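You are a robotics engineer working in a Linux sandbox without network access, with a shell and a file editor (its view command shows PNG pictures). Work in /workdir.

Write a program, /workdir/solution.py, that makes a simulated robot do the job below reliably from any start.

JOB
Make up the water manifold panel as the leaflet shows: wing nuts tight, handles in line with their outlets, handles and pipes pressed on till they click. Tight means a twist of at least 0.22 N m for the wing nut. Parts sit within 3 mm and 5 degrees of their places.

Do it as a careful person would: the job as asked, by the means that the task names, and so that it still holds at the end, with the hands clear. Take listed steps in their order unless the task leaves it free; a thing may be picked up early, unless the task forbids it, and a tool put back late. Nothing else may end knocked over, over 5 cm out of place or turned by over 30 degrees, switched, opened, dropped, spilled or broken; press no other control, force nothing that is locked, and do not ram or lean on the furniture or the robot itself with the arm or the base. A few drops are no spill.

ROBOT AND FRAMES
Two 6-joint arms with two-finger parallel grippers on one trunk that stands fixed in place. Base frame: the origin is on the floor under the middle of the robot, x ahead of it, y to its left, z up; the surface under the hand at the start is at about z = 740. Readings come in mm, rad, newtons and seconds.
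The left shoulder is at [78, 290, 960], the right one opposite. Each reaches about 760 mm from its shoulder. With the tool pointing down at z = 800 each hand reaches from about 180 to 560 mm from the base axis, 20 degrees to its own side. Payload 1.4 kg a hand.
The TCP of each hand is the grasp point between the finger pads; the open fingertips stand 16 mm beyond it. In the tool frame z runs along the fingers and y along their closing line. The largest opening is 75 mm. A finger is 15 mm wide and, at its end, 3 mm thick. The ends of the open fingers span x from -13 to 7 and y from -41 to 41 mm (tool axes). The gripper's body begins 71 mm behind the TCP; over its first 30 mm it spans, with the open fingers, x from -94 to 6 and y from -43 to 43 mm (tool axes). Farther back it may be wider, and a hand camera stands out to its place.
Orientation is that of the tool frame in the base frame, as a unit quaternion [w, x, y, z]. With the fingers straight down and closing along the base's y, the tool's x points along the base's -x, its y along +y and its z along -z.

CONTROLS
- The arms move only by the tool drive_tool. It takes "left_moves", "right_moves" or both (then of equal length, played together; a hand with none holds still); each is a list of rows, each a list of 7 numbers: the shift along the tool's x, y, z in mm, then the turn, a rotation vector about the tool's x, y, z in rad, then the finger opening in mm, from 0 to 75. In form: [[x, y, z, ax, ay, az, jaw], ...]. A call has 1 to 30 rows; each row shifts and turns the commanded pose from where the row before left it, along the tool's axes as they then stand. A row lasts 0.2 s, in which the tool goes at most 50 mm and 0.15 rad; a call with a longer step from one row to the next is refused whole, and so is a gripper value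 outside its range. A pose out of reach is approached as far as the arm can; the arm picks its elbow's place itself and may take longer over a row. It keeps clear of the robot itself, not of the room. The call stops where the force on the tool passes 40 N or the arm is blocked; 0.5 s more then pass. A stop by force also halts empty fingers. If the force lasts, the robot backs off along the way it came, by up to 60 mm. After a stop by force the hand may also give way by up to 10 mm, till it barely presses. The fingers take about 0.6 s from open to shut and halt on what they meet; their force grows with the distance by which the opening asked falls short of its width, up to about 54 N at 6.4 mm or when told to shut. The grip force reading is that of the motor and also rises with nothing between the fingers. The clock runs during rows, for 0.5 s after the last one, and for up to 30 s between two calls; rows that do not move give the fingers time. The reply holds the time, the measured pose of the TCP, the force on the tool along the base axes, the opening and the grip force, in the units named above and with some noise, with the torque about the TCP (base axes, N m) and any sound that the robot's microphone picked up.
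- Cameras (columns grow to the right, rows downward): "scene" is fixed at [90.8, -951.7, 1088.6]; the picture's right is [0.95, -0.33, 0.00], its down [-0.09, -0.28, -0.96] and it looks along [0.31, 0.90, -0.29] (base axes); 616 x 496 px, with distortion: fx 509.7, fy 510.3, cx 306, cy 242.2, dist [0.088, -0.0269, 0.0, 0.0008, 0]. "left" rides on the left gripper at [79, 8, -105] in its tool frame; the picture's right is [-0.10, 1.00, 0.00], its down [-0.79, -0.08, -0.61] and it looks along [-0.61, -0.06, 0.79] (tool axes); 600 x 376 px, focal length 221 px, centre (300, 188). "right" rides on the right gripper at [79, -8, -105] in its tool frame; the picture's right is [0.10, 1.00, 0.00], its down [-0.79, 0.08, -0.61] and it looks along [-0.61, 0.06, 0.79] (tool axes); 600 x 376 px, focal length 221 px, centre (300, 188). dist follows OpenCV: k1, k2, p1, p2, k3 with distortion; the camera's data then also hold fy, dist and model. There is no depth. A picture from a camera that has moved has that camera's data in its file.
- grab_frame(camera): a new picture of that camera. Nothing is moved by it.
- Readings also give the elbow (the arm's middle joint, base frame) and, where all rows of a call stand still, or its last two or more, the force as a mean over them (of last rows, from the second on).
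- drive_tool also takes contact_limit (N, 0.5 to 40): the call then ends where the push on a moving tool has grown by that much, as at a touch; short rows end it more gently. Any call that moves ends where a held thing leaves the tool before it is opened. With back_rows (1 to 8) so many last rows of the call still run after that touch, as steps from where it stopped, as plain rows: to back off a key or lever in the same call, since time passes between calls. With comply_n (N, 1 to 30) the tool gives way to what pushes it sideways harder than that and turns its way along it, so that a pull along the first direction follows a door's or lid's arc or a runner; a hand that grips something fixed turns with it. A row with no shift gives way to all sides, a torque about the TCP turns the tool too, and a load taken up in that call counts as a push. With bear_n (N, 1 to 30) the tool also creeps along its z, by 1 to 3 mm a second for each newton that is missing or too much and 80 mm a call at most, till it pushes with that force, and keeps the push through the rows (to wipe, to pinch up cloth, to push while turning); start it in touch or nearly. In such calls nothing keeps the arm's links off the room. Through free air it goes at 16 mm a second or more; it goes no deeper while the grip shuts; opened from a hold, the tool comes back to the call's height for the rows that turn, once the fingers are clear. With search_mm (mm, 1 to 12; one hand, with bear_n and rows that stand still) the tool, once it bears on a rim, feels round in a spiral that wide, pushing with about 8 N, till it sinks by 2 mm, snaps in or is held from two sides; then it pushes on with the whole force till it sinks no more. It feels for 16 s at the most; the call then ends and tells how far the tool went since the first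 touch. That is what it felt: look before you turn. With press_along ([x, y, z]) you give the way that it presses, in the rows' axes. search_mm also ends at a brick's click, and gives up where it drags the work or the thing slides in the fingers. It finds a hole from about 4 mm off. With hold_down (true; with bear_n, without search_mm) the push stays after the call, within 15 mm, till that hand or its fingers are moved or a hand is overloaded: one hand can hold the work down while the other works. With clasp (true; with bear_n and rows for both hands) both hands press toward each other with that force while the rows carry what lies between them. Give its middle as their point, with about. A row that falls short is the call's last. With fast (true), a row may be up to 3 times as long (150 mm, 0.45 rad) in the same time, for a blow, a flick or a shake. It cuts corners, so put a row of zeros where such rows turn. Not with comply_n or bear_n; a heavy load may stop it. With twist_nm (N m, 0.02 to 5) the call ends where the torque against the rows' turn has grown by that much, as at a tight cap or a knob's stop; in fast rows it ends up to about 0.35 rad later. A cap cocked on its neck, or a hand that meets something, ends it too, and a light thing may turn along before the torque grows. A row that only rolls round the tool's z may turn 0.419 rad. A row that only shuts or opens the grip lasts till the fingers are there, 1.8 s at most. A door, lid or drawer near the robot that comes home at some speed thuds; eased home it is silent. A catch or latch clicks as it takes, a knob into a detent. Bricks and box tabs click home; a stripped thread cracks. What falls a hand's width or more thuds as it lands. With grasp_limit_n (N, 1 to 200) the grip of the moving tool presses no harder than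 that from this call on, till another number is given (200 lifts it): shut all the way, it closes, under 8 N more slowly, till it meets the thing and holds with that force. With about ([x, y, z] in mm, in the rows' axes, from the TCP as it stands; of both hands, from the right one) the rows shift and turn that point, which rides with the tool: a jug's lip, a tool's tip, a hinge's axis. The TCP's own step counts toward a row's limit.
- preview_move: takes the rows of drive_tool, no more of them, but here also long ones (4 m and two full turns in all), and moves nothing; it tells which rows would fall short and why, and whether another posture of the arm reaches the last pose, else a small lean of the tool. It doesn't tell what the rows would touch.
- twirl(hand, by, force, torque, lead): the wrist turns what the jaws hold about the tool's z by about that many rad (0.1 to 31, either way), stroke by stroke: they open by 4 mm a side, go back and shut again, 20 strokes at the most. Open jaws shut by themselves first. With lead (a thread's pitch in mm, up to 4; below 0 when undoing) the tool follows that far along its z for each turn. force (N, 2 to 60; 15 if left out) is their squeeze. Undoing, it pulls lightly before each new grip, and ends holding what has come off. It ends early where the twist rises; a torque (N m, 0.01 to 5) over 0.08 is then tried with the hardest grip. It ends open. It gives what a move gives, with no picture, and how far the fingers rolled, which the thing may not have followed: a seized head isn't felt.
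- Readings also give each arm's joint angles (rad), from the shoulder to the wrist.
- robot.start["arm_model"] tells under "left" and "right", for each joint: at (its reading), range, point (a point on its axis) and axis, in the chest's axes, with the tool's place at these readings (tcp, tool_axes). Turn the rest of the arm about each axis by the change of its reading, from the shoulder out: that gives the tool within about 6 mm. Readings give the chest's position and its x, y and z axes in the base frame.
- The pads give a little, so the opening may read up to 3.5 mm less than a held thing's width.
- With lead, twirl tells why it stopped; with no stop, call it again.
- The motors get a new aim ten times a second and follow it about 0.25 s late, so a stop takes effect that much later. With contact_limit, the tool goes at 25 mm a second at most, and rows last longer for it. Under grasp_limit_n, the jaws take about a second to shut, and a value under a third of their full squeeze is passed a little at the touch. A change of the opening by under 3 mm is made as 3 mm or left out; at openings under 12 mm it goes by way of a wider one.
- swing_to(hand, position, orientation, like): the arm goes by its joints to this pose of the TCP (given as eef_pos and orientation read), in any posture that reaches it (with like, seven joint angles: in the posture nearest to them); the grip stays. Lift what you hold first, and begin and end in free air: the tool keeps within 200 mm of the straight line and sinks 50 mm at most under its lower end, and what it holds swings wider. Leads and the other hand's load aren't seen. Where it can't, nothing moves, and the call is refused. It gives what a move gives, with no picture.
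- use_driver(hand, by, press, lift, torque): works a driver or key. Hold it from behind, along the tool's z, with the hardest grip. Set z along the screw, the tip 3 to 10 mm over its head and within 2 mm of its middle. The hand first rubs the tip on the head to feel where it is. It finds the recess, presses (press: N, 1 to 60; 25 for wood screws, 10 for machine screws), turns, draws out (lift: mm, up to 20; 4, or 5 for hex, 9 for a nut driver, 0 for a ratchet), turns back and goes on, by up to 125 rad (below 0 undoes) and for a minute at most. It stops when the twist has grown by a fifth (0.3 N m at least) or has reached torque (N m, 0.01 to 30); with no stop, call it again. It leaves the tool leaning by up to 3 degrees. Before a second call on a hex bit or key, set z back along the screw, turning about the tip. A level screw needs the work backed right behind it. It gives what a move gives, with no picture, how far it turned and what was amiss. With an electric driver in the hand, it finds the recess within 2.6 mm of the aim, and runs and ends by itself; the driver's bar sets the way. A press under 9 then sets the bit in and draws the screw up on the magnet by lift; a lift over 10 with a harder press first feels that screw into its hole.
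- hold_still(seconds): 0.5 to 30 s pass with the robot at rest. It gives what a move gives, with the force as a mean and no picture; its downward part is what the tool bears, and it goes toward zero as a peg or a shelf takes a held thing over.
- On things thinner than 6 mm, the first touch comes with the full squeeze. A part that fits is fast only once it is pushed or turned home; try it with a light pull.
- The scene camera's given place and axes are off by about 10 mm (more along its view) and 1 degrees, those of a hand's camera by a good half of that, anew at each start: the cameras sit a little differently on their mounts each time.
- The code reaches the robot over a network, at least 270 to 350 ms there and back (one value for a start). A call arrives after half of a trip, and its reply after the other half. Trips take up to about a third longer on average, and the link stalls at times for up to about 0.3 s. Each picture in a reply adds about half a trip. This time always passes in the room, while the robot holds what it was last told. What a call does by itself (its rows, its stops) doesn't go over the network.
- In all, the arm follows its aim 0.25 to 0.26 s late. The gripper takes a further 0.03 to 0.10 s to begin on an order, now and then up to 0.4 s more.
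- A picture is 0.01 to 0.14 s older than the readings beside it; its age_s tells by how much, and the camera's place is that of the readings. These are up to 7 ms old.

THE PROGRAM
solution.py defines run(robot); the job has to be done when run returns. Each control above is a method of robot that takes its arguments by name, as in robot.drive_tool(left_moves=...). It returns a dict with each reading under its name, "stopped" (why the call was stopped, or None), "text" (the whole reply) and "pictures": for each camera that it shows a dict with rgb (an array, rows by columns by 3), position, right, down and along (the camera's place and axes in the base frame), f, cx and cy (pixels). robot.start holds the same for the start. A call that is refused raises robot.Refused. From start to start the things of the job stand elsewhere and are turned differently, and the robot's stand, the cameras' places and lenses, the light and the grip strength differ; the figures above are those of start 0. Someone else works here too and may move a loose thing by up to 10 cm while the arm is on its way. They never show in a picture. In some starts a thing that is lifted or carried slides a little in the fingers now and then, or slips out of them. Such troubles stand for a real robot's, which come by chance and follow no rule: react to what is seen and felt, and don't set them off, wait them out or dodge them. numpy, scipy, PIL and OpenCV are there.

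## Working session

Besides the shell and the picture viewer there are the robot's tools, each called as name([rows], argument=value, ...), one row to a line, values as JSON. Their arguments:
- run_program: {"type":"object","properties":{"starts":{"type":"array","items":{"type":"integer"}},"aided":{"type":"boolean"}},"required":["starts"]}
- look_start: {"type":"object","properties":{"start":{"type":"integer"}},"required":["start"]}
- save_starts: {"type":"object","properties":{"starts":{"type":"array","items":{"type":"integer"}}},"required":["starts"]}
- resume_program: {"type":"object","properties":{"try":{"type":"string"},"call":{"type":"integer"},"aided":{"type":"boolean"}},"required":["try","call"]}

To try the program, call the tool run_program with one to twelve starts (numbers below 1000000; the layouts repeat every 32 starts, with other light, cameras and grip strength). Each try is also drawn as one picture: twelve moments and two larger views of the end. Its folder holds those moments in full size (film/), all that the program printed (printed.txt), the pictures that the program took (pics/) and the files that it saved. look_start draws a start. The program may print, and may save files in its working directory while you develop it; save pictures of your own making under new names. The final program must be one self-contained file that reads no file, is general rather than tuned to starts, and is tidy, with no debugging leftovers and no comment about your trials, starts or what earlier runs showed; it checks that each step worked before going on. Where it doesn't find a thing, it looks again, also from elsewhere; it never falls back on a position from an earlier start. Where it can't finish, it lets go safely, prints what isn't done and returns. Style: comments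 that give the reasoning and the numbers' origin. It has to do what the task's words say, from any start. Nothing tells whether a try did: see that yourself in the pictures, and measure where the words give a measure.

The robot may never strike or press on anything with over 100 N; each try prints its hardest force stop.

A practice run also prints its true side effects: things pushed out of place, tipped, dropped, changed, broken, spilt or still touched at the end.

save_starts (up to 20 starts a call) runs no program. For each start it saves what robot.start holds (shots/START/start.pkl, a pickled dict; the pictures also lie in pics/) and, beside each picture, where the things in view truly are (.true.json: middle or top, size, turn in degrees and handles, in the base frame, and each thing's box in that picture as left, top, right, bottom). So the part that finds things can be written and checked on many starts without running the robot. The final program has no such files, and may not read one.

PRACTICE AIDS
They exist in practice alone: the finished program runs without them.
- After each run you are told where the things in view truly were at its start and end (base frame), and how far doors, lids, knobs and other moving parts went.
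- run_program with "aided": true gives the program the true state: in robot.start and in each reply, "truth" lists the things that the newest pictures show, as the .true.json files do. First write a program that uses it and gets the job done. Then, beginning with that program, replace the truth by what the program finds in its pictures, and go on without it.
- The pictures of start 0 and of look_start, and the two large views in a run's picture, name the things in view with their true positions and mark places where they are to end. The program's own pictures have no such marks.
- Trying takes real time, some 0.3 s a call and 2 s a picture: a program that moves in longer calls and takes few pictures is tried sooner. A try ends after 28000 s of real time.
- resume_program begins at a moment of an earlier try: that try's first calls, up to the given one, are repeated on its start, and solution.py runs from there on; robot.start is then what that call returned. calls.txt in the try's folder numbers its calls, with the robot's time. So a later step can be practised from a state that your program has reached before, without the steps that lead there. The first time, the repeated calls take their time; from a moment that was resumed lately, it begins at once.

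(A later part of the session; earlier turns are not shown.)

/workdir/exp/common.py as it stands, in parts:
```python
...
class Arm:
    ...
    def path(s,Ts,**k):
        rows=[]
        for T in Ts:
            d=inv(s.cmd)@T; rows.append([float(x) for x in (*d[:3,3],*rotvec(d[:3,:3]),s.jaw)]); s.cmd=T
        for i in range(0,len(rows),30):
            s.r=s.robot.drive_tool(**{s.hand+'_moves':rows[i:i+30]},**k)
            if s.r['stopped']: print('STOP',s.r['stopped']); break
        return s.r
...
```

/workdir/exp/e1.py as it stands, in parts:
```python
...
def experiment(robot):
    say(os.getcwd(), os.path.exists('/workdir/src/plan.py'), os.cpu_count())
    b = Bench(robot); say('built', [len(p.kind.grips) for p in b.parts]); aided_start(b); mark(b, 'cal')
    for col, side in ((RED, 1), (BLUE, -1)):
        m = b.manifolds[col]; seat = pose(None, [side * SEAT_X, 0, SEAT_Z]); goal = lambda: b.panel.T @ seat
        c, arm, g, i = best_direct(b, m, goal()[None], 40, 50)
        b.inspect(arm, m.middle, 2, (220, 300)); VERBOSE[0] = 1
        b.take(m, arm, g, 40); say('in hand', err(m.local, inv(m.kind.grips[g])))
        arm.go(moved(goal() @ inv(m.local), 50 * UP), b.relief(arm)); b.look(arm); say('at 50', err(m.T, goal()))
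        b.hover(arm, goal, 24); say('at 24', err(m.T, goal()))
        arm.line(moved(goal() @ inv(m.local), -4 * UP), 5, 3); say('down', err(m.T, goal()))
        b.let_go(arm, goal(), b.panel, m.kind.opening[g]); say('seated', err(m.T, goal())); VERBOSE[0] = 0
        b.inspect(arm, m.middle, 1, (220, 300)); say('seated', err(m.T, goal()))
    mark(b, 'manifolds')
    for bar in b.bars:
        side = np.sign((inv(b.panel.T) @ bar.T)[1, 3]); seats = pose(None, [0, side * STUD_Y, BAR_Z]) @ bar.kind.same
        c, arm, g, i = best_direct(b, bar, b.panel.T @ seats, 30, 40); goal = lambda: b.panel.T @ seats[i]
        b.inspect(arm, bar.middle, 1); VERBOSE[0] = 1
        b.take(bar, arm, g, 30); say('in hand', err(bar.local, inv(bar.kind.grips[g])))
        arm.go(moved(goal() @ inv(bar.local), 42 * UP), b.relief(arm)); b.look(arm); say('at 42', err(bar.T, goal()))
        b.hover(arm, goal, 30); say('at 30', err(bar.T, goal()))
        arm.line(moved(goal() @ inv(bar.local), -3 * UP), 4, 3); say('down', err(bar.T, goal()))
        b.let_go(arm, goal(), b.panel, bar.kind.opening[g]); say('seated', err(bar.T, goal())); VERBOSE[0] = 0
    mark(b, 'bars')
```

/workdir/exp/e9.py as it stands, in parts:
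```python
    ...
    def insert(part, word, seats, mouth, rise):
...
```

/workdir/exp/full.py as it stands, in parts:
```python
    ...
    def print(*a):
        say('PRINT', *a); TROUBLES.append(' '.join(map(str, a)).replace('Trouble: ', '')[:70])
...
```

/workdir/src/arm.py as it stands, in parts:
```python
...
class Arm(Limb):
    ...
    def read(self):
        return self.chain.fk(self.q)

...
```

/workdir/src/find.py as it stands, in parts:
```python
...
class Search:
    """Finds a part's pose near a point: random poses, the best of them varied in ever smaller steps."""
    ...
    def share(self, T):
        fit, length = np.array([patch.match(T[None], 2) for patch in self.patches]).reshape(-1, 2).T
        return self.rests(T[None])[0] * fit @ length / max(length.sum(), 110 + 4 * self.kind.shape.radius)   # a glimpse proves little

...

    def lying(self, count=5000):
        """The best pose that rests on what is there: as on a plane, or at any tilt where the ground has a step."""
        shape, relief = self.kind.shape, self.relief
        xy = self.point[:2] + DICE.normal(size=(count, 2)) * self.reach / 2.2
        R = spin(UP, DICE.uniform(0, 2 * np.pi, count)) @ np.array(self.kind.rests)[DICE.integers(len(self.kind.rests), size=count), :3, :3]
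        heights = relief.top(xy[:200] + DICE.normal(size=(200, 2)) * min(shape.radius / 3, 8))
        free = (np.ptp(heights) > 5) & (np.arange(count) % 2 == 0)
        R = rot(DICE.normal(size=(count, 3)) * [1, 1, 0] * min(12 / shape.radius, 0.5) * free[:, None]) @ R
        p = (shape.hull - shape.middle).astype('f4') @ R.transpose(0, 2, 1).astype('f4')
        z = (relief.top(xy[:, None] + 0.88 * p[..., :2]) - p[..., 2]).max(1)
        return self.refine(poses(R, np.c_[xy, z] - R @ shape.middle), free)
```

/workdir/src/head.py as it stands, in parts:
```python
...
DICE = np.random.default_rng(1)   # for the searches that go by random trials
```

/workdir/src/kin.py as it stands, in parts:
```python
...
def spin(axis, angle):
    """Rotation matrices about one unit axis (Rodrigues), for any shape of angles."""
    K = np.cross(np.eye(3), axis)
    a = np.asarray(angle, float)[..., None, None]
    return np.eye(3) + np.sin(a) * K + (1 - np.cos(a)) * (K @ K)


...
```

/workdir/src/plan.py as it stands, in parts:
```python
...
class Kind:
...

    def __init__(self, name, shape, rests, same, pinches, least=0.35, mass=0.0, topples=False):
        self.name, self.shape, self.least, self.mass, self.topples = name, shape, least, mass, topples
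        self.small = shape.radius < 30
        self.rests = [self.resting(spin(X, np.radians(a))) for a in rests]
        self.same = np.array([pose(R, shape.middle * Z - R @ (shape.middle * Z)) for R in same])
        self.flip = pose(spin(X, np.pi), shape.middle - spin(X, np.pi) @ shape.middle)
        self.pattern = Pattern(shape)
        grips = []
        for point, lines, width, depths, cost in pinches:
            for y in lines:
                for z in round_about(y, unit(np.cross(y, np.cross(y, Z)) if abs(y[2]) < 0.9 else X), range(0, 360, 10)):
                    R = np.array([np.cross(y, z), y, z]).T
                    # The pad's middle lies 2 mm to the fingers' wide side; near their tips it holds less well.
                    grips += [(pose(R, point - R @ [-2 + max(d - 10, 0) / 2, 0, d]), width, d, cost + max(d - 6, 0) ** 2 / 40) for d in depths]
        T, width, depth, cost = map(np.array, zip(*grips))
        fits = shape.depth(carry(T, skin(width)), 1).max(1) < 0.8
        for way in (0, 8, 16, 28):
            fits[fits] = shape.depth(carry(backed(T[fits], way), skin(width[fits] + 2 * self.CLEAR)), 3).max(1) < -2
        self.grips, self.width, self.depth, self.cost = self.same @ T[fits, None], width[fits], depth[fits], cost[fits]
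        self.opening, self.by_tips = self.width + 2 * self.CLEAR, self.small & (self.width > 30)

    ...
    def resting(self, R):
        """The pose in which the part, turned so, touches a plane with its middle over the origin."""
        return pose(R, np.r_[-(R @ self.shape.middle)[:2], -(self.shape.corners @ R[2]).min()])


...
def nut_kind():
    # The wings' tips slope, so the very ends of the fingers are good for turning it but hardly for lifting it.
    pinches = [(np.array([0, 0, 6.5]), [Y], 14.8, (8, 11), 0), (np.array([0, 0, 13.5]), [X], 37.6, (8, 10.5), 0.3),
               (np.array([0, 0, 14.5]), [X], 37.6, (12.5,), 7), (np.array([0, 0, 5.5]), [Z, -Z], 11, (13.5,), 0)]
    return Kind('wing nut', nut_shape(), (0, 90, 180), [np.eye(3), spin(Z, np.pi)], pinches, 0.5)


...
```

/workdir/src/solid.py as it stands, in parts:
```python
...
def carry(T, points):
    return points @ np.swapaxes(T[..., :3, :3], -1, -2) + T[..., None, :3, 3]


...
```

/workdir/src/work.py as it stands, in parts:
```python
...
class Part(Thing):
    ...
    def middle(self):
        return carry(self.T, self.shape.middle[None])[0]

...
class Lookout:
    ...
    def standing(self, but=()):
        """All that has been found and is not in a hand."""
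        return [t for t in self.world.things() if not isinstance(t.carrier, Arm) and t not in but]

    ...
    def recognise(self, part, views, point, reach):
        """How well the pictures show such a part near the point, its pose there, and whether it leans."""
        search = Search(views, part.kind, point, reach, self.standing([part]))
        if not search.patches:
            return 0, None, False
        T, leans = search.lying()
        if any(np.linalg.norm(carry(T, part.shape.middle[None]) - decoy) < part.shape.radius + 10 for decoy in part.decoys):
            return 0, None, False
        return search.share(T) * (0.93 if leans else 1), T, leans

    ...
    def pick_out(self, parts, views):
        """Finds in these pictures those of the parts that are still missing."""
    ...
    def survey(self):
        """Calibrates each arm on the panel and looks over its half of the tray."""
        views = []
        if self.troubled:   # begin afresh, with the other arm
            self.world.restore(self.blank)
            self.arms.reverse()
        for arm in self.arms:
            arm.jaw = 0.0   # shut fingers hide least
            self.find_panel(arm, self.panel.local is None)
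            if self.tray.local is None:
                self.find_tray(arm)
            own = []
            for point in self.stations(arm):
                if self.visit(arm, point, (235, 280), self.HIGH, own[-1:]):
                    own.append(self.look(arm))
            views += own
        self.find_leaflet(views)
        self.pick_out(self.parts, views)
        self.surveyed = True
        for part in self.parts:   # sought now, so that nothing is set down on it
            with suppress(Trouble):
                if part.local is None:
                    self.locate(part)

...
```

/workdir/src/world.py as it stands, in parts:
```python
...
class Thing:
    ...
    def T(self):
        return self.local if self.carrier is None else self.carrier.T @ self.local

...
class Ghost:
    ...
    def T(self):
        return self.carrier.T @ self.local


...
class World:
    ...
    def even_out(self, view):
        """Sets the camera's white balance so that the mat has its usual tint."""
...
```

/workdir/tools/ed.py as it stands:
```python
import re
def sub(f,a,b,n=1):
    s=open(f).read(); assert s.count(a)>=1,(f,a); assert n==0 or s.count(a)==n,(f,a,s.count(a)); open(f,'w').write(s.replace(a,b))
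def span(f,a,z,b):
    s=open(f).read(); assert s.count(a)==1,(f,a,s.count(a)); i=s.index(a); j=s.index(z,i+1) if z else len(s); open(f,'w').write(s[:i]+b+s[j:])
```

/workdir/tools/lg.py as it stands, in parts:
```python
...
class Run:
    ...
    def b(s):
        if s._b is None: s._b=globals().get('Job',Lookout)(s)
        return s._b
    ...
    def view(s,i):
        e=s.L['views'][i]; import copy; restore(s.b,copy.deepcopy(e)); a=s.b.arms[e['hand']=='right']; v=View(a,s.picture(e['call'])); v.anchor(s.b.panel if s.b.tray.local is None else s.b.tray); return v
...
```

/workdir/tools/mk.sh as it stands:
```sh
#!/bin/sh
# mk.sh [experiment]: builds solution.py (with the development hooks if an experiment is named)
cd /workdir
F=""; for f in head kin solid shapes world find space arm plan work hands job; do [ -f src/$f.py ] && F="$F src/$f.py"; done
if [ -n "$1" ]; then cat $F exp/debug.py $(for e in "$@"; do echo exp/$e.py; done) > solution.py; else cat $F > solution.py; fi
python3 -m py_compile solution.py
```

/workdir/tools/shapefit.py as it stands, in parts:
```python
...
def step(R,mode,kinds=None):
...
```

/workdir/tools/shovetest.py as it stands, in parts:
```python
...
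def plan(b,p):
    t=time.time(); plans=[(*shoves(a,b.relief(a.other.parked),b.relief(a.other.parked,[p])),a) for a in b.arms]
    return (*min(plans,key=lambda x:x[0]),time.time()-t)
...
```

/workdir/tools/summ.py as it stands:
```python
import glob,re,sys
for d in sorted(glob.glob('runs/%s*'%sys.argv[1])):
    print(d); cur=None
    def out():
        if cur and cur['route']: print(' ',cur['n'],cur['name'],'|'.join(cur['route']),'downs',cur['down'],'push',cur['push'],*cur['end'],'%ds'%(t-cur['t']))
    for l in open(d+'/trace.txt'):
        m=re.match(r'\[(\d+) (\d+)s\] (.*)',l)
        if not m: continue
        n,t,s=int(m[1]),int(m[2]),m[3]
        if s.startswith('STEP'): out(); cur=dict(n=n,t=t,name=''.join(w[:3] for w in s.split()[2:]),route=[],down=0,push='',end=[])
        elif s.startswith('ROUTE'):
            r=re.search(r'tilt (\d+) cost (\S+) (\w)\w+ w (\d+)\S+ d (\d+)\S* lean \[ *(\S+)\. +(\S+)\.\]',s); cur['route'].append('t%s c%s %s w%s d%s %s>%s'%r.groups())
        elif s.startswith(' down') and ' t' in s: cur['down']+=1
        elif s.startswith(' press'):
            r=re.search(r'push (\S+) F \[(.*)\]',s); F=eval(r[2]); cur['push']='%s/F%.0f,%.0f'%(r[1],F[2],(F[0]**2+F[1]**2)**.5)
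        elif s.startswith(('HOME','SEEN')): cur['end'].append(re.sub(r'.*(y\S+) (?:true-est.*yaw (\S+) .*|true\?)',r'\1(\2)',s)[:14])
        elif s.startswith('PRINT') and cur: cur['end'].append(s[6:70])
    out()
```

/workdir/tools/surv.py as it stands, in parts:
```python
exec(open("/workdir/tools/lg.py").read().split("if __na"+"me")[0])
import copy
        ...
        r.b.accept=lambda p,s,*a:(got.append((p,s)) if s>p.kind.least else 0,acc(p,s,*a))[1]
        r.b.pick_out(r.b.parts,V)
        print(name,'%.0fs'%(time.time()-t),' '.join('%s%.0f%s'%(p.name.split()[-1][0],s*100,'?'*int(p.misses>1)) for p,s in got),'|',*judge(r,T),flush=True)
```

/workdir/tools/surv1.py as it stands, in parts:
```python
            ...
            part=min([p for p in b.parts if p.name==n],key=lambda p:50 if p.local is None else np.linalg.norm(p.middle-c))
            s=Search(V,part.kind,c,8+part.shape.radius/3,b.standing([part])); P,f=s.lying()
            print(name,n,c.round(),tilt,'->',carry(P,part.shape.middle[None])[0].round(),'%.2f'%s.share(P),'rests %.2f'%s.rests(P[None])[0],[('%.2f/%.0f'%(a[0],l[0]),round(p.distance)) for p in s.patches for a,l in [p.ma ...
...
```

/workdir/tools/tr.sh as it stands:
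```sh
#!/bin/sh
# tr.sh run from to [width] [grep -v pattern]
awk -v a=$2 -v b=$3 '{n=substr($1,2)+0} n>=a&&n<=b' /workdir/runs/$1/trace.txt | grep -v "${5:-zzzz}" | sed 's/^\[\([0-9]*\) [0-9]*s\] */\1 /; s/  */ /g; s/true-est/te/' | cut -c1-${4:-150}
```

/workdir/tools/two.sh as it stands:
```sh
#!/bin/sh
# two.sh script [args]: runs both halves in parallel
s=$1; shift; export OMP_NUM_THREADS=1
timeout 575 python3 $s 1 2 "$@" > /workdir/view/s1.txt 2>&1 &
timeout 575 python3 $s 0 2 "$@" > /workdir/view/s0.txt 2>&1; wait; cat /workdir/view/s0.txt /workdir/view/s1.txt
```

View /workdir/view/a.png

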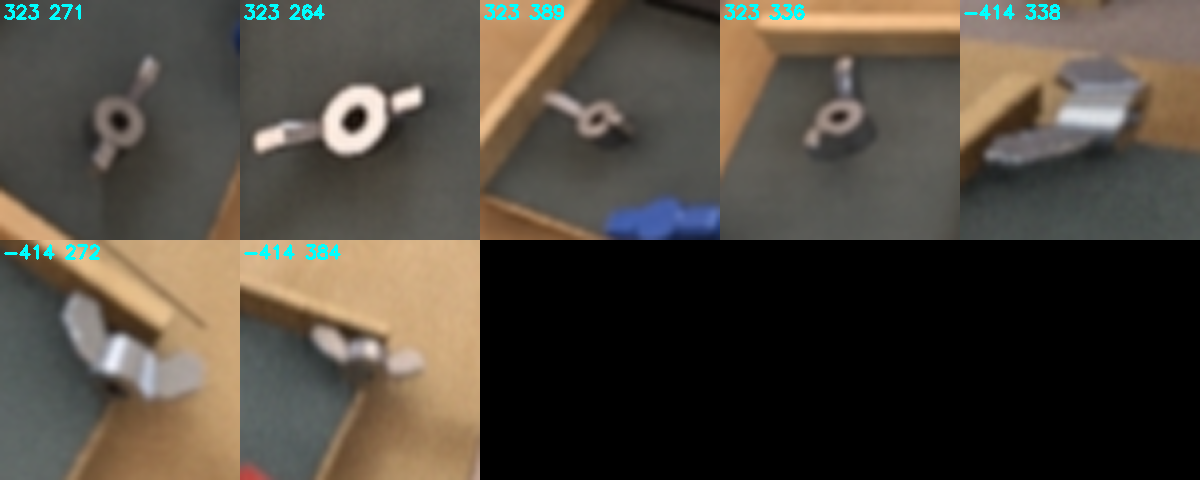

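```bash
cd /workdir; python3 - <<'E'
import sys; sys.path.insert(0,'/workdir/tools')
from ed import *
sub('src/work.py',"""        self.pick_out(self.parts, views)
        self.surveyed = True
""","""        for _ in range(2):   # the second time, the parts found so far no longer draw the eye
            self.pick_out(self.parts, views)
        self.surveyed = True
""")
sub('src/work.py',"T, leans = search.lying()","T, leans = search.lying(part.kind.rests + part.kind.odd_rests * (part.home is not None))")
sub('src/find.py',"def lying(self, count=5000):\n        \"\"\"The best pose that rests on what is there: as on a plane, or at any tilt where the ground has a step.\"\"\"","def lying(self, rests, count=5000):\n        \"\"\"The best pose that lies on what is there: in one of its rests, or at any tilt where the ground has a step.\"\"\"")
sub('src/find.py',"np.array(self.kind.rests)[DICE.integers(len(self.kind.rests), size=count), :3, :3]","np.array(rests)[DICE.integers(len(rests), size=count), :3, :3]")
sub('src/plan.py',"least=0.35, mass=0.0, topples=False):","least=0.35, mass=0.0, topples=False, odd_rests=()):")
sub('src/plan.py',"        self.rests = [self.resting(spin(X, np.radians(a))) for a in rests]\n","        self.rests, self.odd_rests = ([self.resting(spin(X, np.radians(a))) for a in tilts] for tilts in (rests, odd_rests))\n")
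sub('src/plan.py',"[np.eye(3), spin(Z, np.pi)], pinches, 0.5)","[np.eye(3), spin(Z, np.pi)], pinches, 0.5, odd_rests=(121,))")
sub('src/plan.py',"""    least is the share of its edges that a search must match; grey parts match other things more easily.\"\"\"""","""    least is the share of its edges that a search must match; grey parts match other things more easily.
    A rest is a tilt in degrees at which it lies on a plane; it comes to an odd one only by a fall.\"\"\"""")
E
sed -i 's/s\.lying()/s.lying(part.kind.rests)/' tools/surv1.py; sed -i 's/r.b.pick_out(r.b.parts,V)$/r.b.pick_out(r.b.parts,V); r.b.pick_out(r.b.parts,V)/' tools/surv.py
cat > /tmp/h.py <<'E'
exec(open("/workdir/tools/surv.py").read().split("if __na"+"me")[0])
r=Run('029_start19'); b=r.b
for idx,p in (([115,116],[385,-367,761]),([111,112,113,114],[382,-364,761]),([130,131],[419,-146,780]),([133,134],[419,-146,780]),([126,127,128,129],[419,-146,780])):
    V=[]
    for i in idx: v=r.view(i); b.world.even_out(v); V.append(v)
    nut=[n for n in b.nuts if not n.tight][0]; k=nut.kind
    for rests in k.rests,k.rests+k.odd_rests,k.rests+k.odd_rests:
        s=Search(V,k,np.array(p,float),14,b.standing([nut])); T,f=s.lying(rests); print(idx,len(rests),carry(T,k.shape.middle[None]).round(1),'tilt %.0f'%np.degrees(np.arccos(T[2,2])),'%.2f'%s.share(T),f)
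E
OMP_NUM_THREADS=1 python3 /tmp/h.py
```

```text
[115, 116] 3 [[ 385.  -367.3  761.8]] tilt 90 0.61 False
[115, 116] 4 [[ 385.  -366.6  761.4]] tilt 121 0.71 False
[115, 116] 4 [[ 384.8 -366.8  761.5]] tilt 121 0.71 False
[111, 112, 113, 114] 3 [[ 384.6 -366.9  760.5]] tilt 90 0.57 False
[111, 112, 113, 114] 4 [[ 384.7 -366.9  760.9]] tilt 121 0.69 False
[111, 112, 113, 114] 4 [[ 384.7 -366.9  761.2]] tilt 121 0.69 False
[130, 131] 3 [[ 419.1 -146.3  779.5]] tilt 90 0.51 False
[130, 131] 4 [[ 418.8 -146.5  780.5]] tilt 90 0.51 False
[130, 131] 4 [[ 418.8 -146.6  780.8]] tilt 90 0.51 False
[133, 134] 3 [[ 418.9 -146.4  780.5]] tilt 84 0.67 True
[133, 134] 4 [[ 419.1 -146.3  780.4]] tilt 90 0.65 False
[133, 134] 4 [[ 419.  -146.2  780.5]] tilt 84 0.69 True
[126, 127, 128, 129] 3 [[ 418.8 -146.6  779.3]] tilt 90 0.49 False
[126, 127, 128, 129] 4 [[ 418.8 -146.7  779.5]] tilt 90 0.49 False
[126, 127, 128, 129] 4 [[ 418.8 -146.7  779.4]] tilt 90 0.49 False
```

```bash
cd /workdir; sh tools/mk.sh full && (sh tools/two.sh tools/surv.py | cut -c1-170)
```

```text
026_start0 37s m64 m61 h68 h63 h63 h59 h56 h54 n72 n65 b75 b72 |
026_start24 41s m62 m62 h46 h43 h39? h65 h65 h61 n69 n69 b69 b62 |
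027_start15 37s m63 m65 h69 h67 h56 h62 h61 h58 n70 n66 b69 b67 |
027_start24 36s m58 m61 h51 h49 h46 h71 h64 h63 n70 n64 b79 b68 |
028_start24 40s m62 m58 h45 h44 h41? h69 h62 h60 n69 n67 b73 b69 |
028_start6 39s m65 m63 h50 h47 h43 h70 h64 h63 n72 n71 b71 b64 |
029_start19 48s m61 m66 h60 h58 h44 h66 h65 h61 n67 b74 b62 n54? |
029_start6 42s m62 m61 h52 h49 h48 h66 h64 h56 n74 n73 b73 b67 |
026_start13 36s m63 m64 h67 h59 h46? h64 h62 h43? n75 n71 b65 b60 |
026_start28 39s m60 m62 h65 h57 h48? h63 h60 h57 n61 n60 b78 b74 |
027_start16 38s m68 m59 h72 h69 h57 h67 h60 h58 n70 n65 b68 b67 |
027_start5 36s m62 m63 h67 h64 h47 h62 h62 h60 n74 n67 b74 b71 |
028_start5 45s m60? m66 h67 h65 h41? h65 h63 h61 n69 n68 b74 b70 |
028_start8 37s m62 m66 h69 h59 h50 h65 h63 h61 n70 n64 b73 b61 |
029_start29 39s m64 m61 h69 h68 h61 h72 h67 h67 n70 n67 b72 b69 |
029_start8 39s m65 m66 h67 h61 h48 h61 h58 h54 n73 n68 b66 b64 |
```

run_program(starts=[6,15,4,30], aided=true)

```text
start 6: the program ran to its end; ended at 3020 s after 1411 calls; force stops 0; side effects: none; picture: runs/030_start6/film.png
truly, at the start (base frame, mm): manifold panel middle [391.0, -104.0, 796.0], turned -88.0 degrees; hot manifold middle [441.0, -325.0, 779.0], turned -178.0 degrees; clamp bar middle [342.0, -436.0, 760.0], turned 2.0 degrees; cold manifold middle [424.0, 120.0, 779.0], turned 2.0 degrees; clamp bar middle [252.0, 237.0, 760.0], turned 58.0 degrees; wing nut middle [300.0, -487.0, 761.0], turned -139.0 degrees; red valve handle middle [472.0, -481.0, 763.0], turned -73.0 degrees; red pipe stub middle [530.0, -444.0, 799.0], turned -88.0 degrees; red valve handle middle [208.0, -175.0, 749.0], turned -157.0 degrees; red pipe stub middle [470.0, -447.0, 799.0], turned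 -88.0 degrees; red valve handle middle [222.0, -409.0, 748.0], turned -173.0 degrees; red pipe stub middle [410.0, -449.0, 799.0], turned -88.0 degrees; wing nut middle [481.0, 211.0, 761.0], turned -166.0 degrees; blue valve handle middle [201.0, -131.0, 748.0], turned -97.0 degrees; blue pipe stub middle [503.0, 245.0, 799.0], turned -88.0 degrees; blue valve handle middle [224.0, 126.0, 763.0], turned 10.0 degrees
truly, at the end (base frame, mm): manifold panel middle [391.0, -104.0, 796.0], turned -88.0 degrees; hot manifold middle [457.0, -95.0, 803.0], turned -88.0 degrees; clamp bar middle [393.0, -196.0, 818.0], turned 92.0 degrees; cold manifold middle [325.0, -101.0, 803.0], turned 92.0 degrees; clamp bar middle [388.0, -11.0, 818.0], turned 92.0 degrees; wing nut middle [387.0, -12.0, 834.0], turned -41.0 degrees; red valve handle middle [460.0, -151.0, 820.0], turned 92.0 degrees; red pipe stub middle [497.0, -50.0, 854.0], turned -44.0 degrees; red valve handle middle [458.0, -101.0, 820.0], turned 92.0 degrees; red pipe stub middle [499.0, -100.0, 854.0], turned -60.0 degrees; red valve handle middle [456.0, -51.0, 820.0], turned 92.0 degrees; red pipe stub middle [501.0, -150.0, 854.0], turned 123.0 degrees; wing nut middle [394.0, -196.0, 834.0], turned -135.0 degrees; blue valve handle middle [324.0, -107.0, 820.0], turned -88.0 degrees; blue pipe stub middle [285.0, -158.0, 854.0], turned -137.0 degrees; blue valve handle middle [326.0, -157.0, 820.0], turned -88.0 degrees
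0 troubles: The panel is made up.

start 15: the program ran to its end; ended at 3737 s after 1746 calls; force stops 0; side effects: none; picture: runs/030_start15/film.png
truly, at the start (base frame, mm): manifold panel middle [543.0, -153.0, 796.0], turned -92.0 degrees; hot manifold middle [546.0, -370.0, 779.0], turned -178.0 degrees; clamp bar middle [446.0, -480.0, 760.0], turned 2.0 degrees; cold manifold middle [534.0, 76.0, 779.0], turned 2.0 degrees; clamp bar middle [428.0, 180.0, 760.0], turned 2.0 degrees; wing nut middle [373.0, -432.0, 761.0], turned 7.0 degrees; red valve handle middle [526.0, -455.0, 763.0], turned 80.0 degrees; red pipe stub middle [634.0, -490.0, 799.0], turned -88.0 degrees; red valve handle middle [371.0, -372.0, 763.0], turned 71.0 degrees; red pipe stub middle [574.0, -491.0, 799.0], turned -88.0 degrees; red valve handle middle [550.0, -515.0, 763.0], turned 92.0 degrees; red pipe stub middle [514.0, -493.0, 799.0], turned -88.0 degrees; wing nut middle [357.0, 183.0, 761.0], turned -57.0 degrees; blue valve handle middle [352.0, -122.0, 763.0], turned 130.0 degrees; blue pipe stub middle [615.0, 200.0, 799.0], turned -88.0 degrees; blue valve handle middle [387.0, 67.0, 763.0], turned 6.0 degrees
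truly, at the end (base frame, mm): manifold panel middle [539.0, -154.0, 796.0], turned -90.0 degrees; hot manifold middle [604.0, -148.0, 803.0], turned -89.0 degrees; clamp bar middle [540.0, -246.0, 818.0], turned 91.0 degrees; cold manifold middle [473.0, -149.0, 803.0], turned 90.0 degrees; clamp bar middle [538.0, -62.0, 818.0], turned 94.0 degrees; wing nut middle [539.0, -246.0, 834.0], turned 69.0 degrees; red valve handle middle [606.0, -204.0, 820.0], turned 91.0 degrees; red pipe stub middle [646.0, -104.0, 854.0], turned -53.0 degrees; red valve handle middle [606.0, -154.0, 820.0], turned 92.0 degrees; red pipe stub middle [647.0, -154.0, 854.0], turned -36.0 degrees; red valve handle middle [605.0, -104.0, 820.0], turned -89.0 degrees; red pipe stub middle [647.0, -204.0, 854.0], turned -42.0 degrees; wing nut middle [538.0, -62.0, 834.0], turned -7.0 degrees; blue valve handle middle [472.0, -155.0, 820.0], turned 89.0 degrees; blue pipe stub middle [431.0, -206.0, 854.0], turned -119.0 degrees; blue valve handle middle [472.0, -205.0, 820.0], turned -90.0 degrees
5 troubles: I do not find the tray; the grip on the wing nut reads 36.3 mm; the red handle is not where I thought; I find no way to grip the red handle and put it in place; I find no way to grip the red handle and put it in place; The panel is made up.

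start 4: the program ran to its end; ended at 3525 s after 1616 calls; force stops 0; side effects: none; picture: runs/030_start4/film.png
truly, at the start (base frame, mm): manifold panel middle [484.0, -126.0, 796.0], turned -89.0 degrees; hot manifold middle [530.0, -348.0, 779.0], turned -179.0 degrees; clamp bar middle [429.0, -458.0, 760.0], turned 1.0 degrees; cold manifold middle [521.0, 97.0, 779.0], turned 1.0 degrees; clamp bar middle [416.0, 202.0, 760.0], turned 1.0 degrees; wing nut middle [492.0, -508.0, 764.0], turned -163.0 degrees; red valve handle middle [661.0, -144.0, 754.0], turned -119.0 degrees; red pipe stub middle [616.0, -469.0, 799.0], turned -89.0 degrees; red valve handle middle [361.0, -364.0, 763.0], turned -89.0 degrees; red pipe stub middle [556.0, -470.0, 799.0], turned -89.0 degrees; red valve handle middle [326.0, -424.0, 763.0], turned 134.0 degrees; red pipe stub middle [496.0, -471.0, 799.0], turned -89.0 degrees; wing nut middle [353.0, 226.0, 764.0], turned -89.0 degrees; blue valve handle middle [321.0, -175.0, 763.0], turned -85.0 degrees; blue pipe stub middle [603.0, 221.0, 799.0], turned -89.0 degrees; blue valve handle middle [329.0, -41.0, 763.0], turned -7.0 degrees
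truly, at the end (base frame, mm): manifold panel middle [486.0, -126.0, 796.0], turned -89.0 degrees; hot manifold middle [553.0, -118.0, 803.0], turned -89.0 degrees; clamp bar middle [444.0, -310.0, 762.0], turned 129.0 degrees; cold manifold middle [421.0, -123.0, 803.0], turned 91.0 degrees; clamp bar middle [485.0, -34.0, 818.0], turned 95.0 degrees; wing nut middle [488.0, -218.0, 834.0], turned -164.0 degrees; red valve handle middle [553.0, -74.0, 820.0], turned -89.0 degrees; red pipe stub middle [595.0, -123.0, 854.0], turned -48.0 degrees; red valve handle middle [555.0, -174.0, 820.0], turned -89.0 degrees; red pipe stub middle [594.0, -73.0, 854.0], turned -74.0 degrees; red valve handle middle [554.0, -124.0, 820.0], turned 91.0 degrees; red pipe stub middle [596.0, -173.0, 854.0], turned -47.0 degrees; wing nut middle [485.0, -34.0, 834.0], turned 138.0 degrees; blue valve handle middle [421.0, -179.0, 820.0], turned -89.0 degrees; blue pipe stub middle [380.0, -179.0, 854.0], turned -152.0 degrees; blue valve handle middle [420.0, -129.0, 820.0], turned -89.0 degrees
6 troubles: I find no way to grip the red handle and put it in place; the clamp bar has turned in the fingers too far to be put in place; the grip on the wing nut reads 9.5 mm; the grip on the wing nut reads 8.8 mm; the wing nut slipped out of the fingers; the red pipe has turned in the fingers too far to be put in place; The panel is made up.

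start 30: the program ran to its end; ended at 3761 s after 1675 calls; force stops 0; side effects: none; picture: runs/030_start30/film.png
truly, at the start (base frame, mm): manifold panel middle [495.0, -100.0, 796.0], turned -89.0 degrees; hot manifold middle [539.0, -322.0, 779.0], turned -179.0 degrees; clamp bar middle [438.0, -431.0, 760.0], turned 1.0 degrees; cold manifold middle [532.0, 124.0, 779.0], turned 1.0 degrees; clamp bar middle [427.0, 229.0, 760.0], turned 1.0 degrees; wing nut middle [348.0, -459.0, 761.0], turned -11.0 degrees; red valve handle middle [518.0, -407.0, 763.0], turned 115.0 degrees; red pipe stub middle [626.0, -443.0, 799.0], turned -89.0 degrees; red valve handle middle [343.0, -371.0, 763.0], turned -152.0 degrees; red pipe stub middle [566.0, -444.0, 799.0], turned -89.0 degrees; red valve handle middle [320.0, -255.0, 748.0], turned 123.0 degrees; red pipe stub middle [506.0, -445.0, 799.0], turned -89.0 degrees; wing nut middle [364.0, 253.0, 764.0], turned -89.0 degrees; blue valve handle middle [317.0, 20.0, 748.0], turned 131.0 degrees; blue pipe stub middle [614.0, 247.0, 799.0], turned -89.0 degrees; blue valve handle middle [378.0, 111.0, 763.0], turned -50.0 degrees
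truly, at the end (base frame, mm): manifold panel middle [491.0, -99.0, 796.0], turned -88.0 degrees; hot manifold middle [557.0, -90.0, 803.0], turned -88.0 degrees; clamp bar middle [494.0, -191.0, 818.0], turned 93.0 degrees; cold manifold middle [426.0, -97.0, 803.0], turned 92.0 degrees; clamp bar middle [488.0, -8.0, 818.0], turned 96.0 degrees; wing nut middle [495.0, -191.0, 834.0], turned 74.0 degrees; red valve handle middle [558.0, -96.0, 820.0], turned 92.0 degrees; red pipe stub middle [626.0, -442.0, 799.0], turned -89.0 degrees; red valve handle middle [560.0, -146.0, 820.0], turned -88.0 degrees; red pipe stub middle [566.0, -443.0, 799.0], turned -89.0 degrees; red valve handle middle [556.0, -46.0, 820.0], turned 92.0 degrees; red pipe stub middle [506.0, -444.0, 799.0], turned -89.0 degrees; wing nut middle [488.0, -7.0, 834.0], turned 172.0 degrees; blue pipe stub middle [614.0, 248.0, 799.0], turned -89.0 degrees; blue valve handle middle [427.0, -153.0, 820.0], turned -88.0 degrees; blue pipe stub middle [554.0, 247.0, 799.0], turned -89.0 degrees
13 troubles: the clamp bar is not right on its seat; the wing nut slipped out of the fingers; the blue handle is not where I thought; I find no way to grip the blue handle and put it in place; the grip on the blue handle reads 19.0 mm; I find no way to grip the blue handle and put it in place; I do not find a blue handle; Not done: 3 x red pipe not fitted, 3 x blue pipe not fitted, 1 x blue
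```

```bash
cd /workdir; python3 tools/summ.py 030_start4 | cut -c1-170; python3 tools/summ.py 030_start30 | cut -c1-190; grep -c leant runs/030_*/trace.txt
```

```text
runs/030_start4
  111 colman t26 c18.0 r w1 d12 41>52|t1 c3.4 r w30 d8 23>22 downs 3 push  166s
  186 hotman t0 c2.3 r w30 d8 14>14 downs 3 push  99s
  220 clabar t179 c2.4 r w1 d11 1>0 downs 16 push  227s
  282 clabar t0 c3.6 l w1 d11 20>20 downs 11 push  Trouble: the clamp bar has turned in the fingers too far to be p 168s
  341 clabar t0 c3.4 l w1 d11 20>20 downs 5 push  110s
  400 winnut t0 c9.8 r w37 d12 10>10 downs 0 push  Trouble: the grip on the wing nut reads 9.5 mm 25s
  413 winnut t0 c3.9 l w37 d8 30>30 downs 2 push  960s
  755 winnut t0 c5.8 r w37 d10 10>10 downs 0 push  Trouble: the grip on the wing nut reads 8.8 mm 28s
  767 winnut t0 c6.5 r w37 d10 10>10 downs 1 push  Trouble: the wing nut slipped out of the fingers 84s
  806 winnut t8 c1.0 r w14 d8 3>10 downs 3 push  655s
  1012 redhan t1 c2.0 r w1 d10 20>20 downs 2 push 21/F22,2 127s
  1051 redhan t2 c2.1 r w1 d10 18>20 downs 2 push 21/F22,1 123s
  1095 redhan t4 c4.3 r w1 d10 34>30 downs 2 push 21/F22,7 131s
  1133 bluhan t1 c2.6 r w1 d7 19>20 downs 2 push 21/F25,4 119s
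  1170 bluhan t1 c1.0 r w1 d7 1>0 downs 2 push 28/F27,1 129s
  1208 bluhan t1 c4.1 l w1 d10 31>30 downs 1 push 21/F21,1 140s
  1252 redpip t0 c3.7 r w1 d0 30>30 downs 3 push 21/F24,3 159s
  1304 redpip t1 c4.6 r w1 d9 29>30 downs 0 push  Trouble: the red pipe has turned in the fingers too far to be pu 25s
  1319 redpip t1 c5.2 r w1 d0 39>40 downs 5 push 14/F17,0 197s
  1393 blupip t1 c1.9 l w1 d0 9>10 downs 3 push 21/F21,0 135s
  1439 blupip t1 c3.7 l w1 d0 29>30 downs 2 push 28/F25,1 197s
  1501 blupip t0 c5.6 l w1 d9 40>40 downs 2 push 21/F21,2 145s
  1547 redpip t1 c5.3 r w1 d0 39>40 downs 4 push 28/F29,3 236s
runs/030_start30
  100 hotman t87 c12.5 r w4 d10 5>7|t0 c9.0 l w4 d10 3>0|t1 c2.3 r w30 d8 14>14 downs 2 push  255s
  186 colman t0 c4.8 r w30 d8 31>31 downs 13 push  218s
  243 clabar t180 c3.2 l w1 d11 20>20 downs 4 push  119s
  292 clabar t179 c2.2 r w1 d8 1>0 downs 4 push  Trouble: the clamp bar is not right on its seat 89s
  343 clabar t6 c2.4 r w1 d8 6>0 downs 4 push  66s
  378 winnut t0 c2.4 l w37 d8 20>20 downs 3 push  958s
  721 winnut t89 c9.7 r w37 d10 19>70 downs 0 push  Trouble: the wing nut slipped out of the fingers 22s
  737 winnut t91 c14.8 r w37 d8 35>70 downs 1 push  647s
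  962 redhan t1 c2.5 r w1 d10 20>20 downs 2 push 14/F14,5 116s
  997 redhan t2 c10.3 r w1 d10 10>0|t1 c3.5 r w1 d10 31>30 downs 3 push 21/F24,6 168s
  1055 redhan t86 c11.8 r w4 d12 26>42|t1 c3.8 r w1 d10 30>30 downs 2 push 28/F27,5 167s
  1115 bluhan t2 c2.0 r w1 d10 21>20 downs 2 push 21/F22,2 110s
  1152 bluhan t2 c2.4 l w1 d10 21>20 downs 1 push 21/F21,3 151s
  1197 bluhan t180 c17.6 l w4 d10 30>45|t87 c8.6 l w4 d10 27>42|t0 c1.5 r w1 d10 0>0 downs 2 push 34/F34,3 Trouble: the blue handle is not where I thought 287s
  1307 bluhan t20 c18.0 l w4 d12 20>26 downs 0 push  Trouble: the grip on the blue handle reads 19.0 mm 59s
runs/030_start15/trace.txt:0
runs/030_start30/trace.txt:0
runs/030_start4/trace.txt:0
runs/030_start6/trace.txt:0
```

```bash
cd /workdir; sh tools/tr.sh 030_start4 100 112 170 "settle" | head -20; echo ...; sh tools/tr.sh 030_start4 220 400 150 "settle\|search" | head -90
```

```text
103 look 20 r pan 0.93 
103 search hot manifold [ 519. -338. 774.] -> [ 531. -356. 780.] tilt 0 0.62
103 search cold manifold [525. 70. 774.] -> [529. 90. 779.] tilt 0 0.63
103 search red handle [ 360. -371. 761.] -> [ 362. -370. 763.] tilt 0 0.70
103 search red handle [ 332. -427. 761.] -> [ 326. -429. 762.] tilt 0 0.62
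103 search red handle [ 670. -153. 747.] -> [ 666. -153. 755.] tilt 29 0.48
103 search red handle [ 588. -401. 761.] -> [ 564. -398. 817.] tilt 37 0.07
103 search red handle [ 476. -402. 812.] -> [ 479. -391. 821.] tilt 103 0.07
103 search red handle [ 524. -402. 812.] -> [ 519. -375. 814.] tilt 180 0.24
103 search red handle [ 540. -378. 761.] -> [ 519. -381. 817.] tilt 26 0.15
103 search red handle [ 612. -477. 851.] -> [ 598. -468. 783.] tilt 21 0.12
103 search red handle [ 520. -470. 761.] -> [ 512. -490. 849.] tilt 87 0.07
103 search blue handle [373. 162. 761.] -> [373. 160. 762.] tilt 0 0.65
103 search blue handle [334. -47. 761.] -> [334. -47. 763.] tilt 0 0.68
103 search blue handle [ 331. -179. 761.] -> [ 325. -180. 763.] tilt 0 0.69
103 search wing nut [360. 225. 761.] -> [362. 221. 764.] tilt 0 0.68
103 search wing nut [ 492. -514. 761.] -> [ 491. -517. 765.] tilt 0 0.73
103 search clamp bar [ 420. -482. 762.] -> [ 429. -465. 760.] tilt 180 0.73
103 search clamp bar [421. 194. 762.] -> [425. 196. 760.] tilt 0 0.66
103 MARK 01
...
220 look 46 r pan 0.75 hotman 0.69 te [ 1. 0.1 -1.3] yaw 0 tilt 0
220 CHECK hot manifold [0.5 0.5 0.8] t0.5 y0.0 te [ 1. 0.1 -1.3] yaw 0 tilt 0
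220 MARK 03
220 STEP fit_bar clamp bar
220 ROUTE clamp bar [ 430. -464. 760.] tilt 179 cost 2.4 right w 16 d 11.0 lean [1. 0.] goal 1 [ 490. -225. 812.] 1s
225 look 47 r clabar 0.93 te [ 1.6 -0.4 -0. ] yaw -90 tilt 0
228 look 48 r clabar 0.84 te [ 1.7 -0.2 -0. ] yaw -90 tilt 0
233 grip [-2.1 0.9 -1.5 0. 0.3 -0.1] 15.4
236 look 49 r clabar 0.81 te [ 1.4 0.6 -0.7] yaw -89 tilt 0
240 look 50 r pan 0.84 clabar 0.78 [ 1.9 -4.5 50.6] t0.3 y-0.6 te [-0.6 -0.6 -0.5] yaw -1 tilt 2
243 look 51 r pan 0.85 clabar 0.74 [-2.6 0.2 33.7] t1.0 y0.2 te [-0.2 -1.1 -0.6] yaw 0 tilt 3
249 look 52 r pan 0.84 clabar 0.78 [-0.3 0.7 30.2] t0.2 y0.2 te [-0.3 -0.7 -0.1] yaw -1 tilt 2
250 down [-1.7 -0.4 25.4] t0.1 y0.0 push 0 F [-5.1, -1.4, 3.2] 
251 down [-1.6 -0.1 24.4] t0.2 y0.2 push 0 F [4.0, 1.4, 6.1] 
252 down [-1.7 -0. 24. ] t0.5 y0.2 push 3 F [4.3, 1.2, 5.8] 
253 down [-2.6 -0.2 21.7] t0.7 y0.0 push 6 F [-7.4, -0.9, 3.7] 
254 down [-2.8 -0.5 20. ] t0.7 y0.0 push 6 F [-4.3, 0.1, 5.9] 
255 down [-3. 0.8 18.7] t0.5 y0.2 push 6 F [-3.9, -1.3, 4.9] 
256 down [-3. -0.4 17. ] t0.6 y-0.1 push 6 F [-8.1, -0.9, 5.4] 
259 look 53 r pan 0.81 clabar 0.85 [-1.2 0.3 22.8] t8.1 y-0.3 te [-2.5 -0.3 2.3] yaw -1 tilt 8
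260 down [ 3.2 -0.1 32.5] t0.6 y-0.2 push 0 F [-9.0, -1.0, -2.3] 
262 look 54 r pan 0.86 clabar 0.85 [ 4.3 -0.5 31.8] t0.9 y-0.5 te [-2.8 -0.6 3.3] yaw -1 tilt 2
267 down [-0.1 -0.5 22.5] t0.1 y0.1 push 0 F [0.5, 0.7, 1.2] 
268 down [-0.6 0.2 21.3] t0.2 y0.1 push 0 F [-7.2, -0.9, 4.5] 
269 down [-0.7 0. 21.5] t0.2 y-0.0 push 3 F [-8.4, -1.3, 3.6] 
270 down [-0.4 0.1 20.2] t0.1 y-0.0 push 6 F [6.9, 0.8, 9.2] 
271 down [-0.8 0.1 19.1] t0.2 y-0.0 push 6 F [-6.7, -1.6, 5.3] 
272 down [-0.8 -0.2 18.2] t0.2 y-0.0 push 6 F [-7.3, -1.7, 6.0] 
275 look 55 r pan 0.86 clabar 0.79 [-1.2 -0.1 19. ] t0.4 y-0.1 te [-2.4 -0.9 7.1] yaw 0 tilt 4
276 down [-0.8 0.8 11.1] t0.2 y0.1 push 0 F [-5.3, -2.0, 10.1] 
277 down [-0.6 -1.3 8.9] t0.3 y-0.2 push 0 F [-4.3, -0.4, 16.7] 
282 look 56 r pan 0.83 clabar 0.67 te [-8.6 -0.5 21.7] yaw -1 tilt 37
282 CHECK clamp bar [0.1 0.7 0.4] t1.1 y0.1 te [-8.6 -0.5 21.7] yaw -1 tilt 37
282 MARK 04
282 STEP fit_bar clamp bar
282 ROUTE clamp bar [424. 198. 760.] tilt 0 cost 3.6 left w 16 d 11.0 lean [20. 20.] goal 0 [488. -41. 812.] 2s
288 look 57 l clabar 0.85 te [-1. -2.1 0.1] yaw -90 tilt 0
291 look 58 l clabar 0.86 te [-0.9 -2.2 0. ] yaw -90 tilt 0
293 grip [-0.8 0.1 -0.2 0.1 0.2 -0.3] 15.4
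296 look 59 l clabar 0.76 te [-1.9 -1.8 -3.5] yaw -90 tilt 0
300 look 60 l pan 0.74 clabar 0.39 clabar 0.86 [-1.3 -2.3 46.3] t3.3 y-2.7 te [-4.5 -0.8 1.9] yaw -3 tilt 4
303 look 61 l pan 0.77 clabar 0.24 clabar 0.91 [-3.3 1.5 31.6] t1.0 y-0.4 te [-4.2 -0.3 1.5] yaw 0 tilt 2
309 look 62 l pan 0.75 clabar 0.25 clabar 0.79 [-3.7 1.2 27.2] t0.8 y-0.1 te [-3.8 -0.1 1.9] yaw 0 tilt 2
315 look 63 l pan 0.75 clabar 0.27 clabar 0.73 [-4. 1.7 26.9] t0.8 y-0.1 te [-4.5 -0.5 2.2] yaw 0 tilt 2
318 look 64 l pan 0.74 clabar 0.24 clabar 0.88 [-0.8 -0. 30.9] t0.3 y-0.2 te [-4.6 -0.8 2.2] yaw 0 tilt 1
319 down [-1.1 0.4 24.2] t0.2 y-0.1 push 0 F [-6.6, 6.7, -2.1] 
320 down [ 0.4 -0.3 22.5] t0.3 y0.1 push 0 F [-1.8, 2.7, 2.3] 
321 down [-0. 0.2 21.4] t0.4 y-0.0 push 3 F [4.1, -6.4, 6.4] 
322 down [-0.4 -0.2 21. ] t0.4 y-0.0 push 3 F [-5.0, 5.7, 1.5] 
323 down [-1.1 -0.1 17.8] t0.2 y-0.1 push 6 F [5.6, -5.4, 7.1] 
326 look 65 l pan 0.80 clabar 0.20 clabar 0.89 [ 0.2 -0.3 24.3] t7.4 y-0.5 te [-3.9 -0.5 1.8] yaw 0 tilt 6
327 down [-1.2 -0.4 30.8] t0.1 y0.1 push 0 F [-7.1, 5.9, -3.1] 
329 look 66 l pan 0.76 clabar 0.30 clabar 0.88 [-1.7 -0.9 30.9] t0.3 y0.0 te [-4.7 -1. 2.2] yaw 0 tilt 1
334 down [-0.3 -0.2 23.8] t0.1 y0.0 push 0 F [-10.3, 8.2, -2.1] 
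335 down [-0.8 -0.2 22.9] t0.3 y0.0 push 0 F [1.5, -1.4, 5.4] 
336 down [-1. 0.3 21.3] t0.2 y0.0 push 3 F [6.2, -5.6, 6.2] 
337 down [-1.1 -0.1 19.3] t0.1 y0.0 push 3 F [1.2, -2.9, 4.4] 
338 down [-1. 0.2 18.3] t0.3 y-0.1 push 3 F [-7.3, 6.4, 2.6] 
341 look 67 l pan 0.80 clabar 0.23 clabar 0.92 [-1.4 -0.5 24.4] t5.1 y-0.2 te [-3.5 -0.3 1.7] yaw 0 tilt 5
341 PRINT Trouble: the clamp bar has turned in the fingers too far to be put in place
341 STEP fit_bar clamp bar
347 9 {'contact_limit': 7} [438.5, 130.5, 785.4] F [5.0, -1.5, -3.5] M [0.02, 0.07, 0.0] o 15.4 stopped in row 6 (left hand): the force on the tool ch
352 look 68 l pan 0.84 clabar 0.26 clabar 0.99 te [-0.7 -1.1 0.2] yaw -30 tilt 0
356 look 69 l pan 0.84 blupip 0.43 
360 look 70 l pan 0.82 
360 ROUTE clamp bar [486. 99. 760.] tilt 0 cost 3.4 left w 16 d 11.0 lean [20. 20.] goal 0 [489. -42. 812.] 2s
364 look 71 l pan 0.85 clabar 0.23 clabar 1.00 te [-0.5 -0.9 0.2] yaw -30 tilt 0
367 look 72 l pan 0.79 redpip 0.43 redhan 0.42 clabar 0.29 clabar 1.00 te [-0.5 -0.9 0.1] yaw -30 tilt 0
370 grip [ 0.3 -0.9 0.1 -0.1 -0.1 -0.1] 15.4
373 look 73 l pan 0.72 clabar 0.25 clabar 0.97 te [-1.4 -0.8 0.1] yaw -30 tilt 1
377 look 74 l pan 0.76 clabar 0.29 clabar 0.80 [-0.1 1. 49.9] t0.8 y-0.6 te [-1.3 -1.1 0.2] yaw -1 tilt 1
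380 look 75 l pan 0.75 clabar 0.23 clabar 0.86 [-3.5 0.7 32.7] t0.8 y-0.3 te [-2. -0.6 0.4] yaw 0 tilt 1
383 look 76 l pan 0.73 clabar 0.24 clabar 0.88 [-0.9 -1.3 31.3] t0.3 y-0.1 te [-1.5 -0.7 0.8] yaw 0 tilt 0
389 look 77 l pan 0.76 clabar 0.24 clabar 0.91 [-0.5 -1.2 31.2] t0.2 y-0.0 te [-2. -0.8 0.9] yaw 0 tilt 0
390 down [ 0.5 -0.2 23.7] t0.1 y0.1 push 0 F [-5.6, 4.8, -4.2] 
391 down [ 0.4 0.3 18.8] t0.0 y0.1 push 0 F [-5.1, 4.2, -3.0] 
392 down [ 0.5 0.4 16.2] t0.1 y0.0 push 0 F [-2.8, 2.0, -2.5] 
394 look 78 l pan 0.77 clabar 0.21 clabar 0.89 [ 0.8 0.5 15.9] t0.2 y0.1 te [-2.2 -0.5 1.2] yaw 0 tilt 1
395 down [-0.1 -0.5 3.7] t0.1 y0.0 push 0 F [5.8, -3.4, -0.5] 
396 down [ 1. 1.3 -0.1] t0.3 y0.2 push 0 F [-7.0, 6.8, -1.0] 
400 look 79 l pan 0.83 clabar 0.22 clabar 0.88 te [-1.5 -0.3 0.5] yaw 0 tilt 0
400 CHECK clamp bar [ 0.1 0.4 -0.4] t0.5 y0.2 te [-1.5 -0.3 0.5] yaw 0 tilt 0
400 MARK 05
400 STEP fit_nut wing nut
400 ROUTE wing nut [ 492. -515. 765.] tilt 0 cost 9.8 right w 37.6 d 12.5 lean [10. 10.] goal 19 [ 491. -225. 830.] 3s
```

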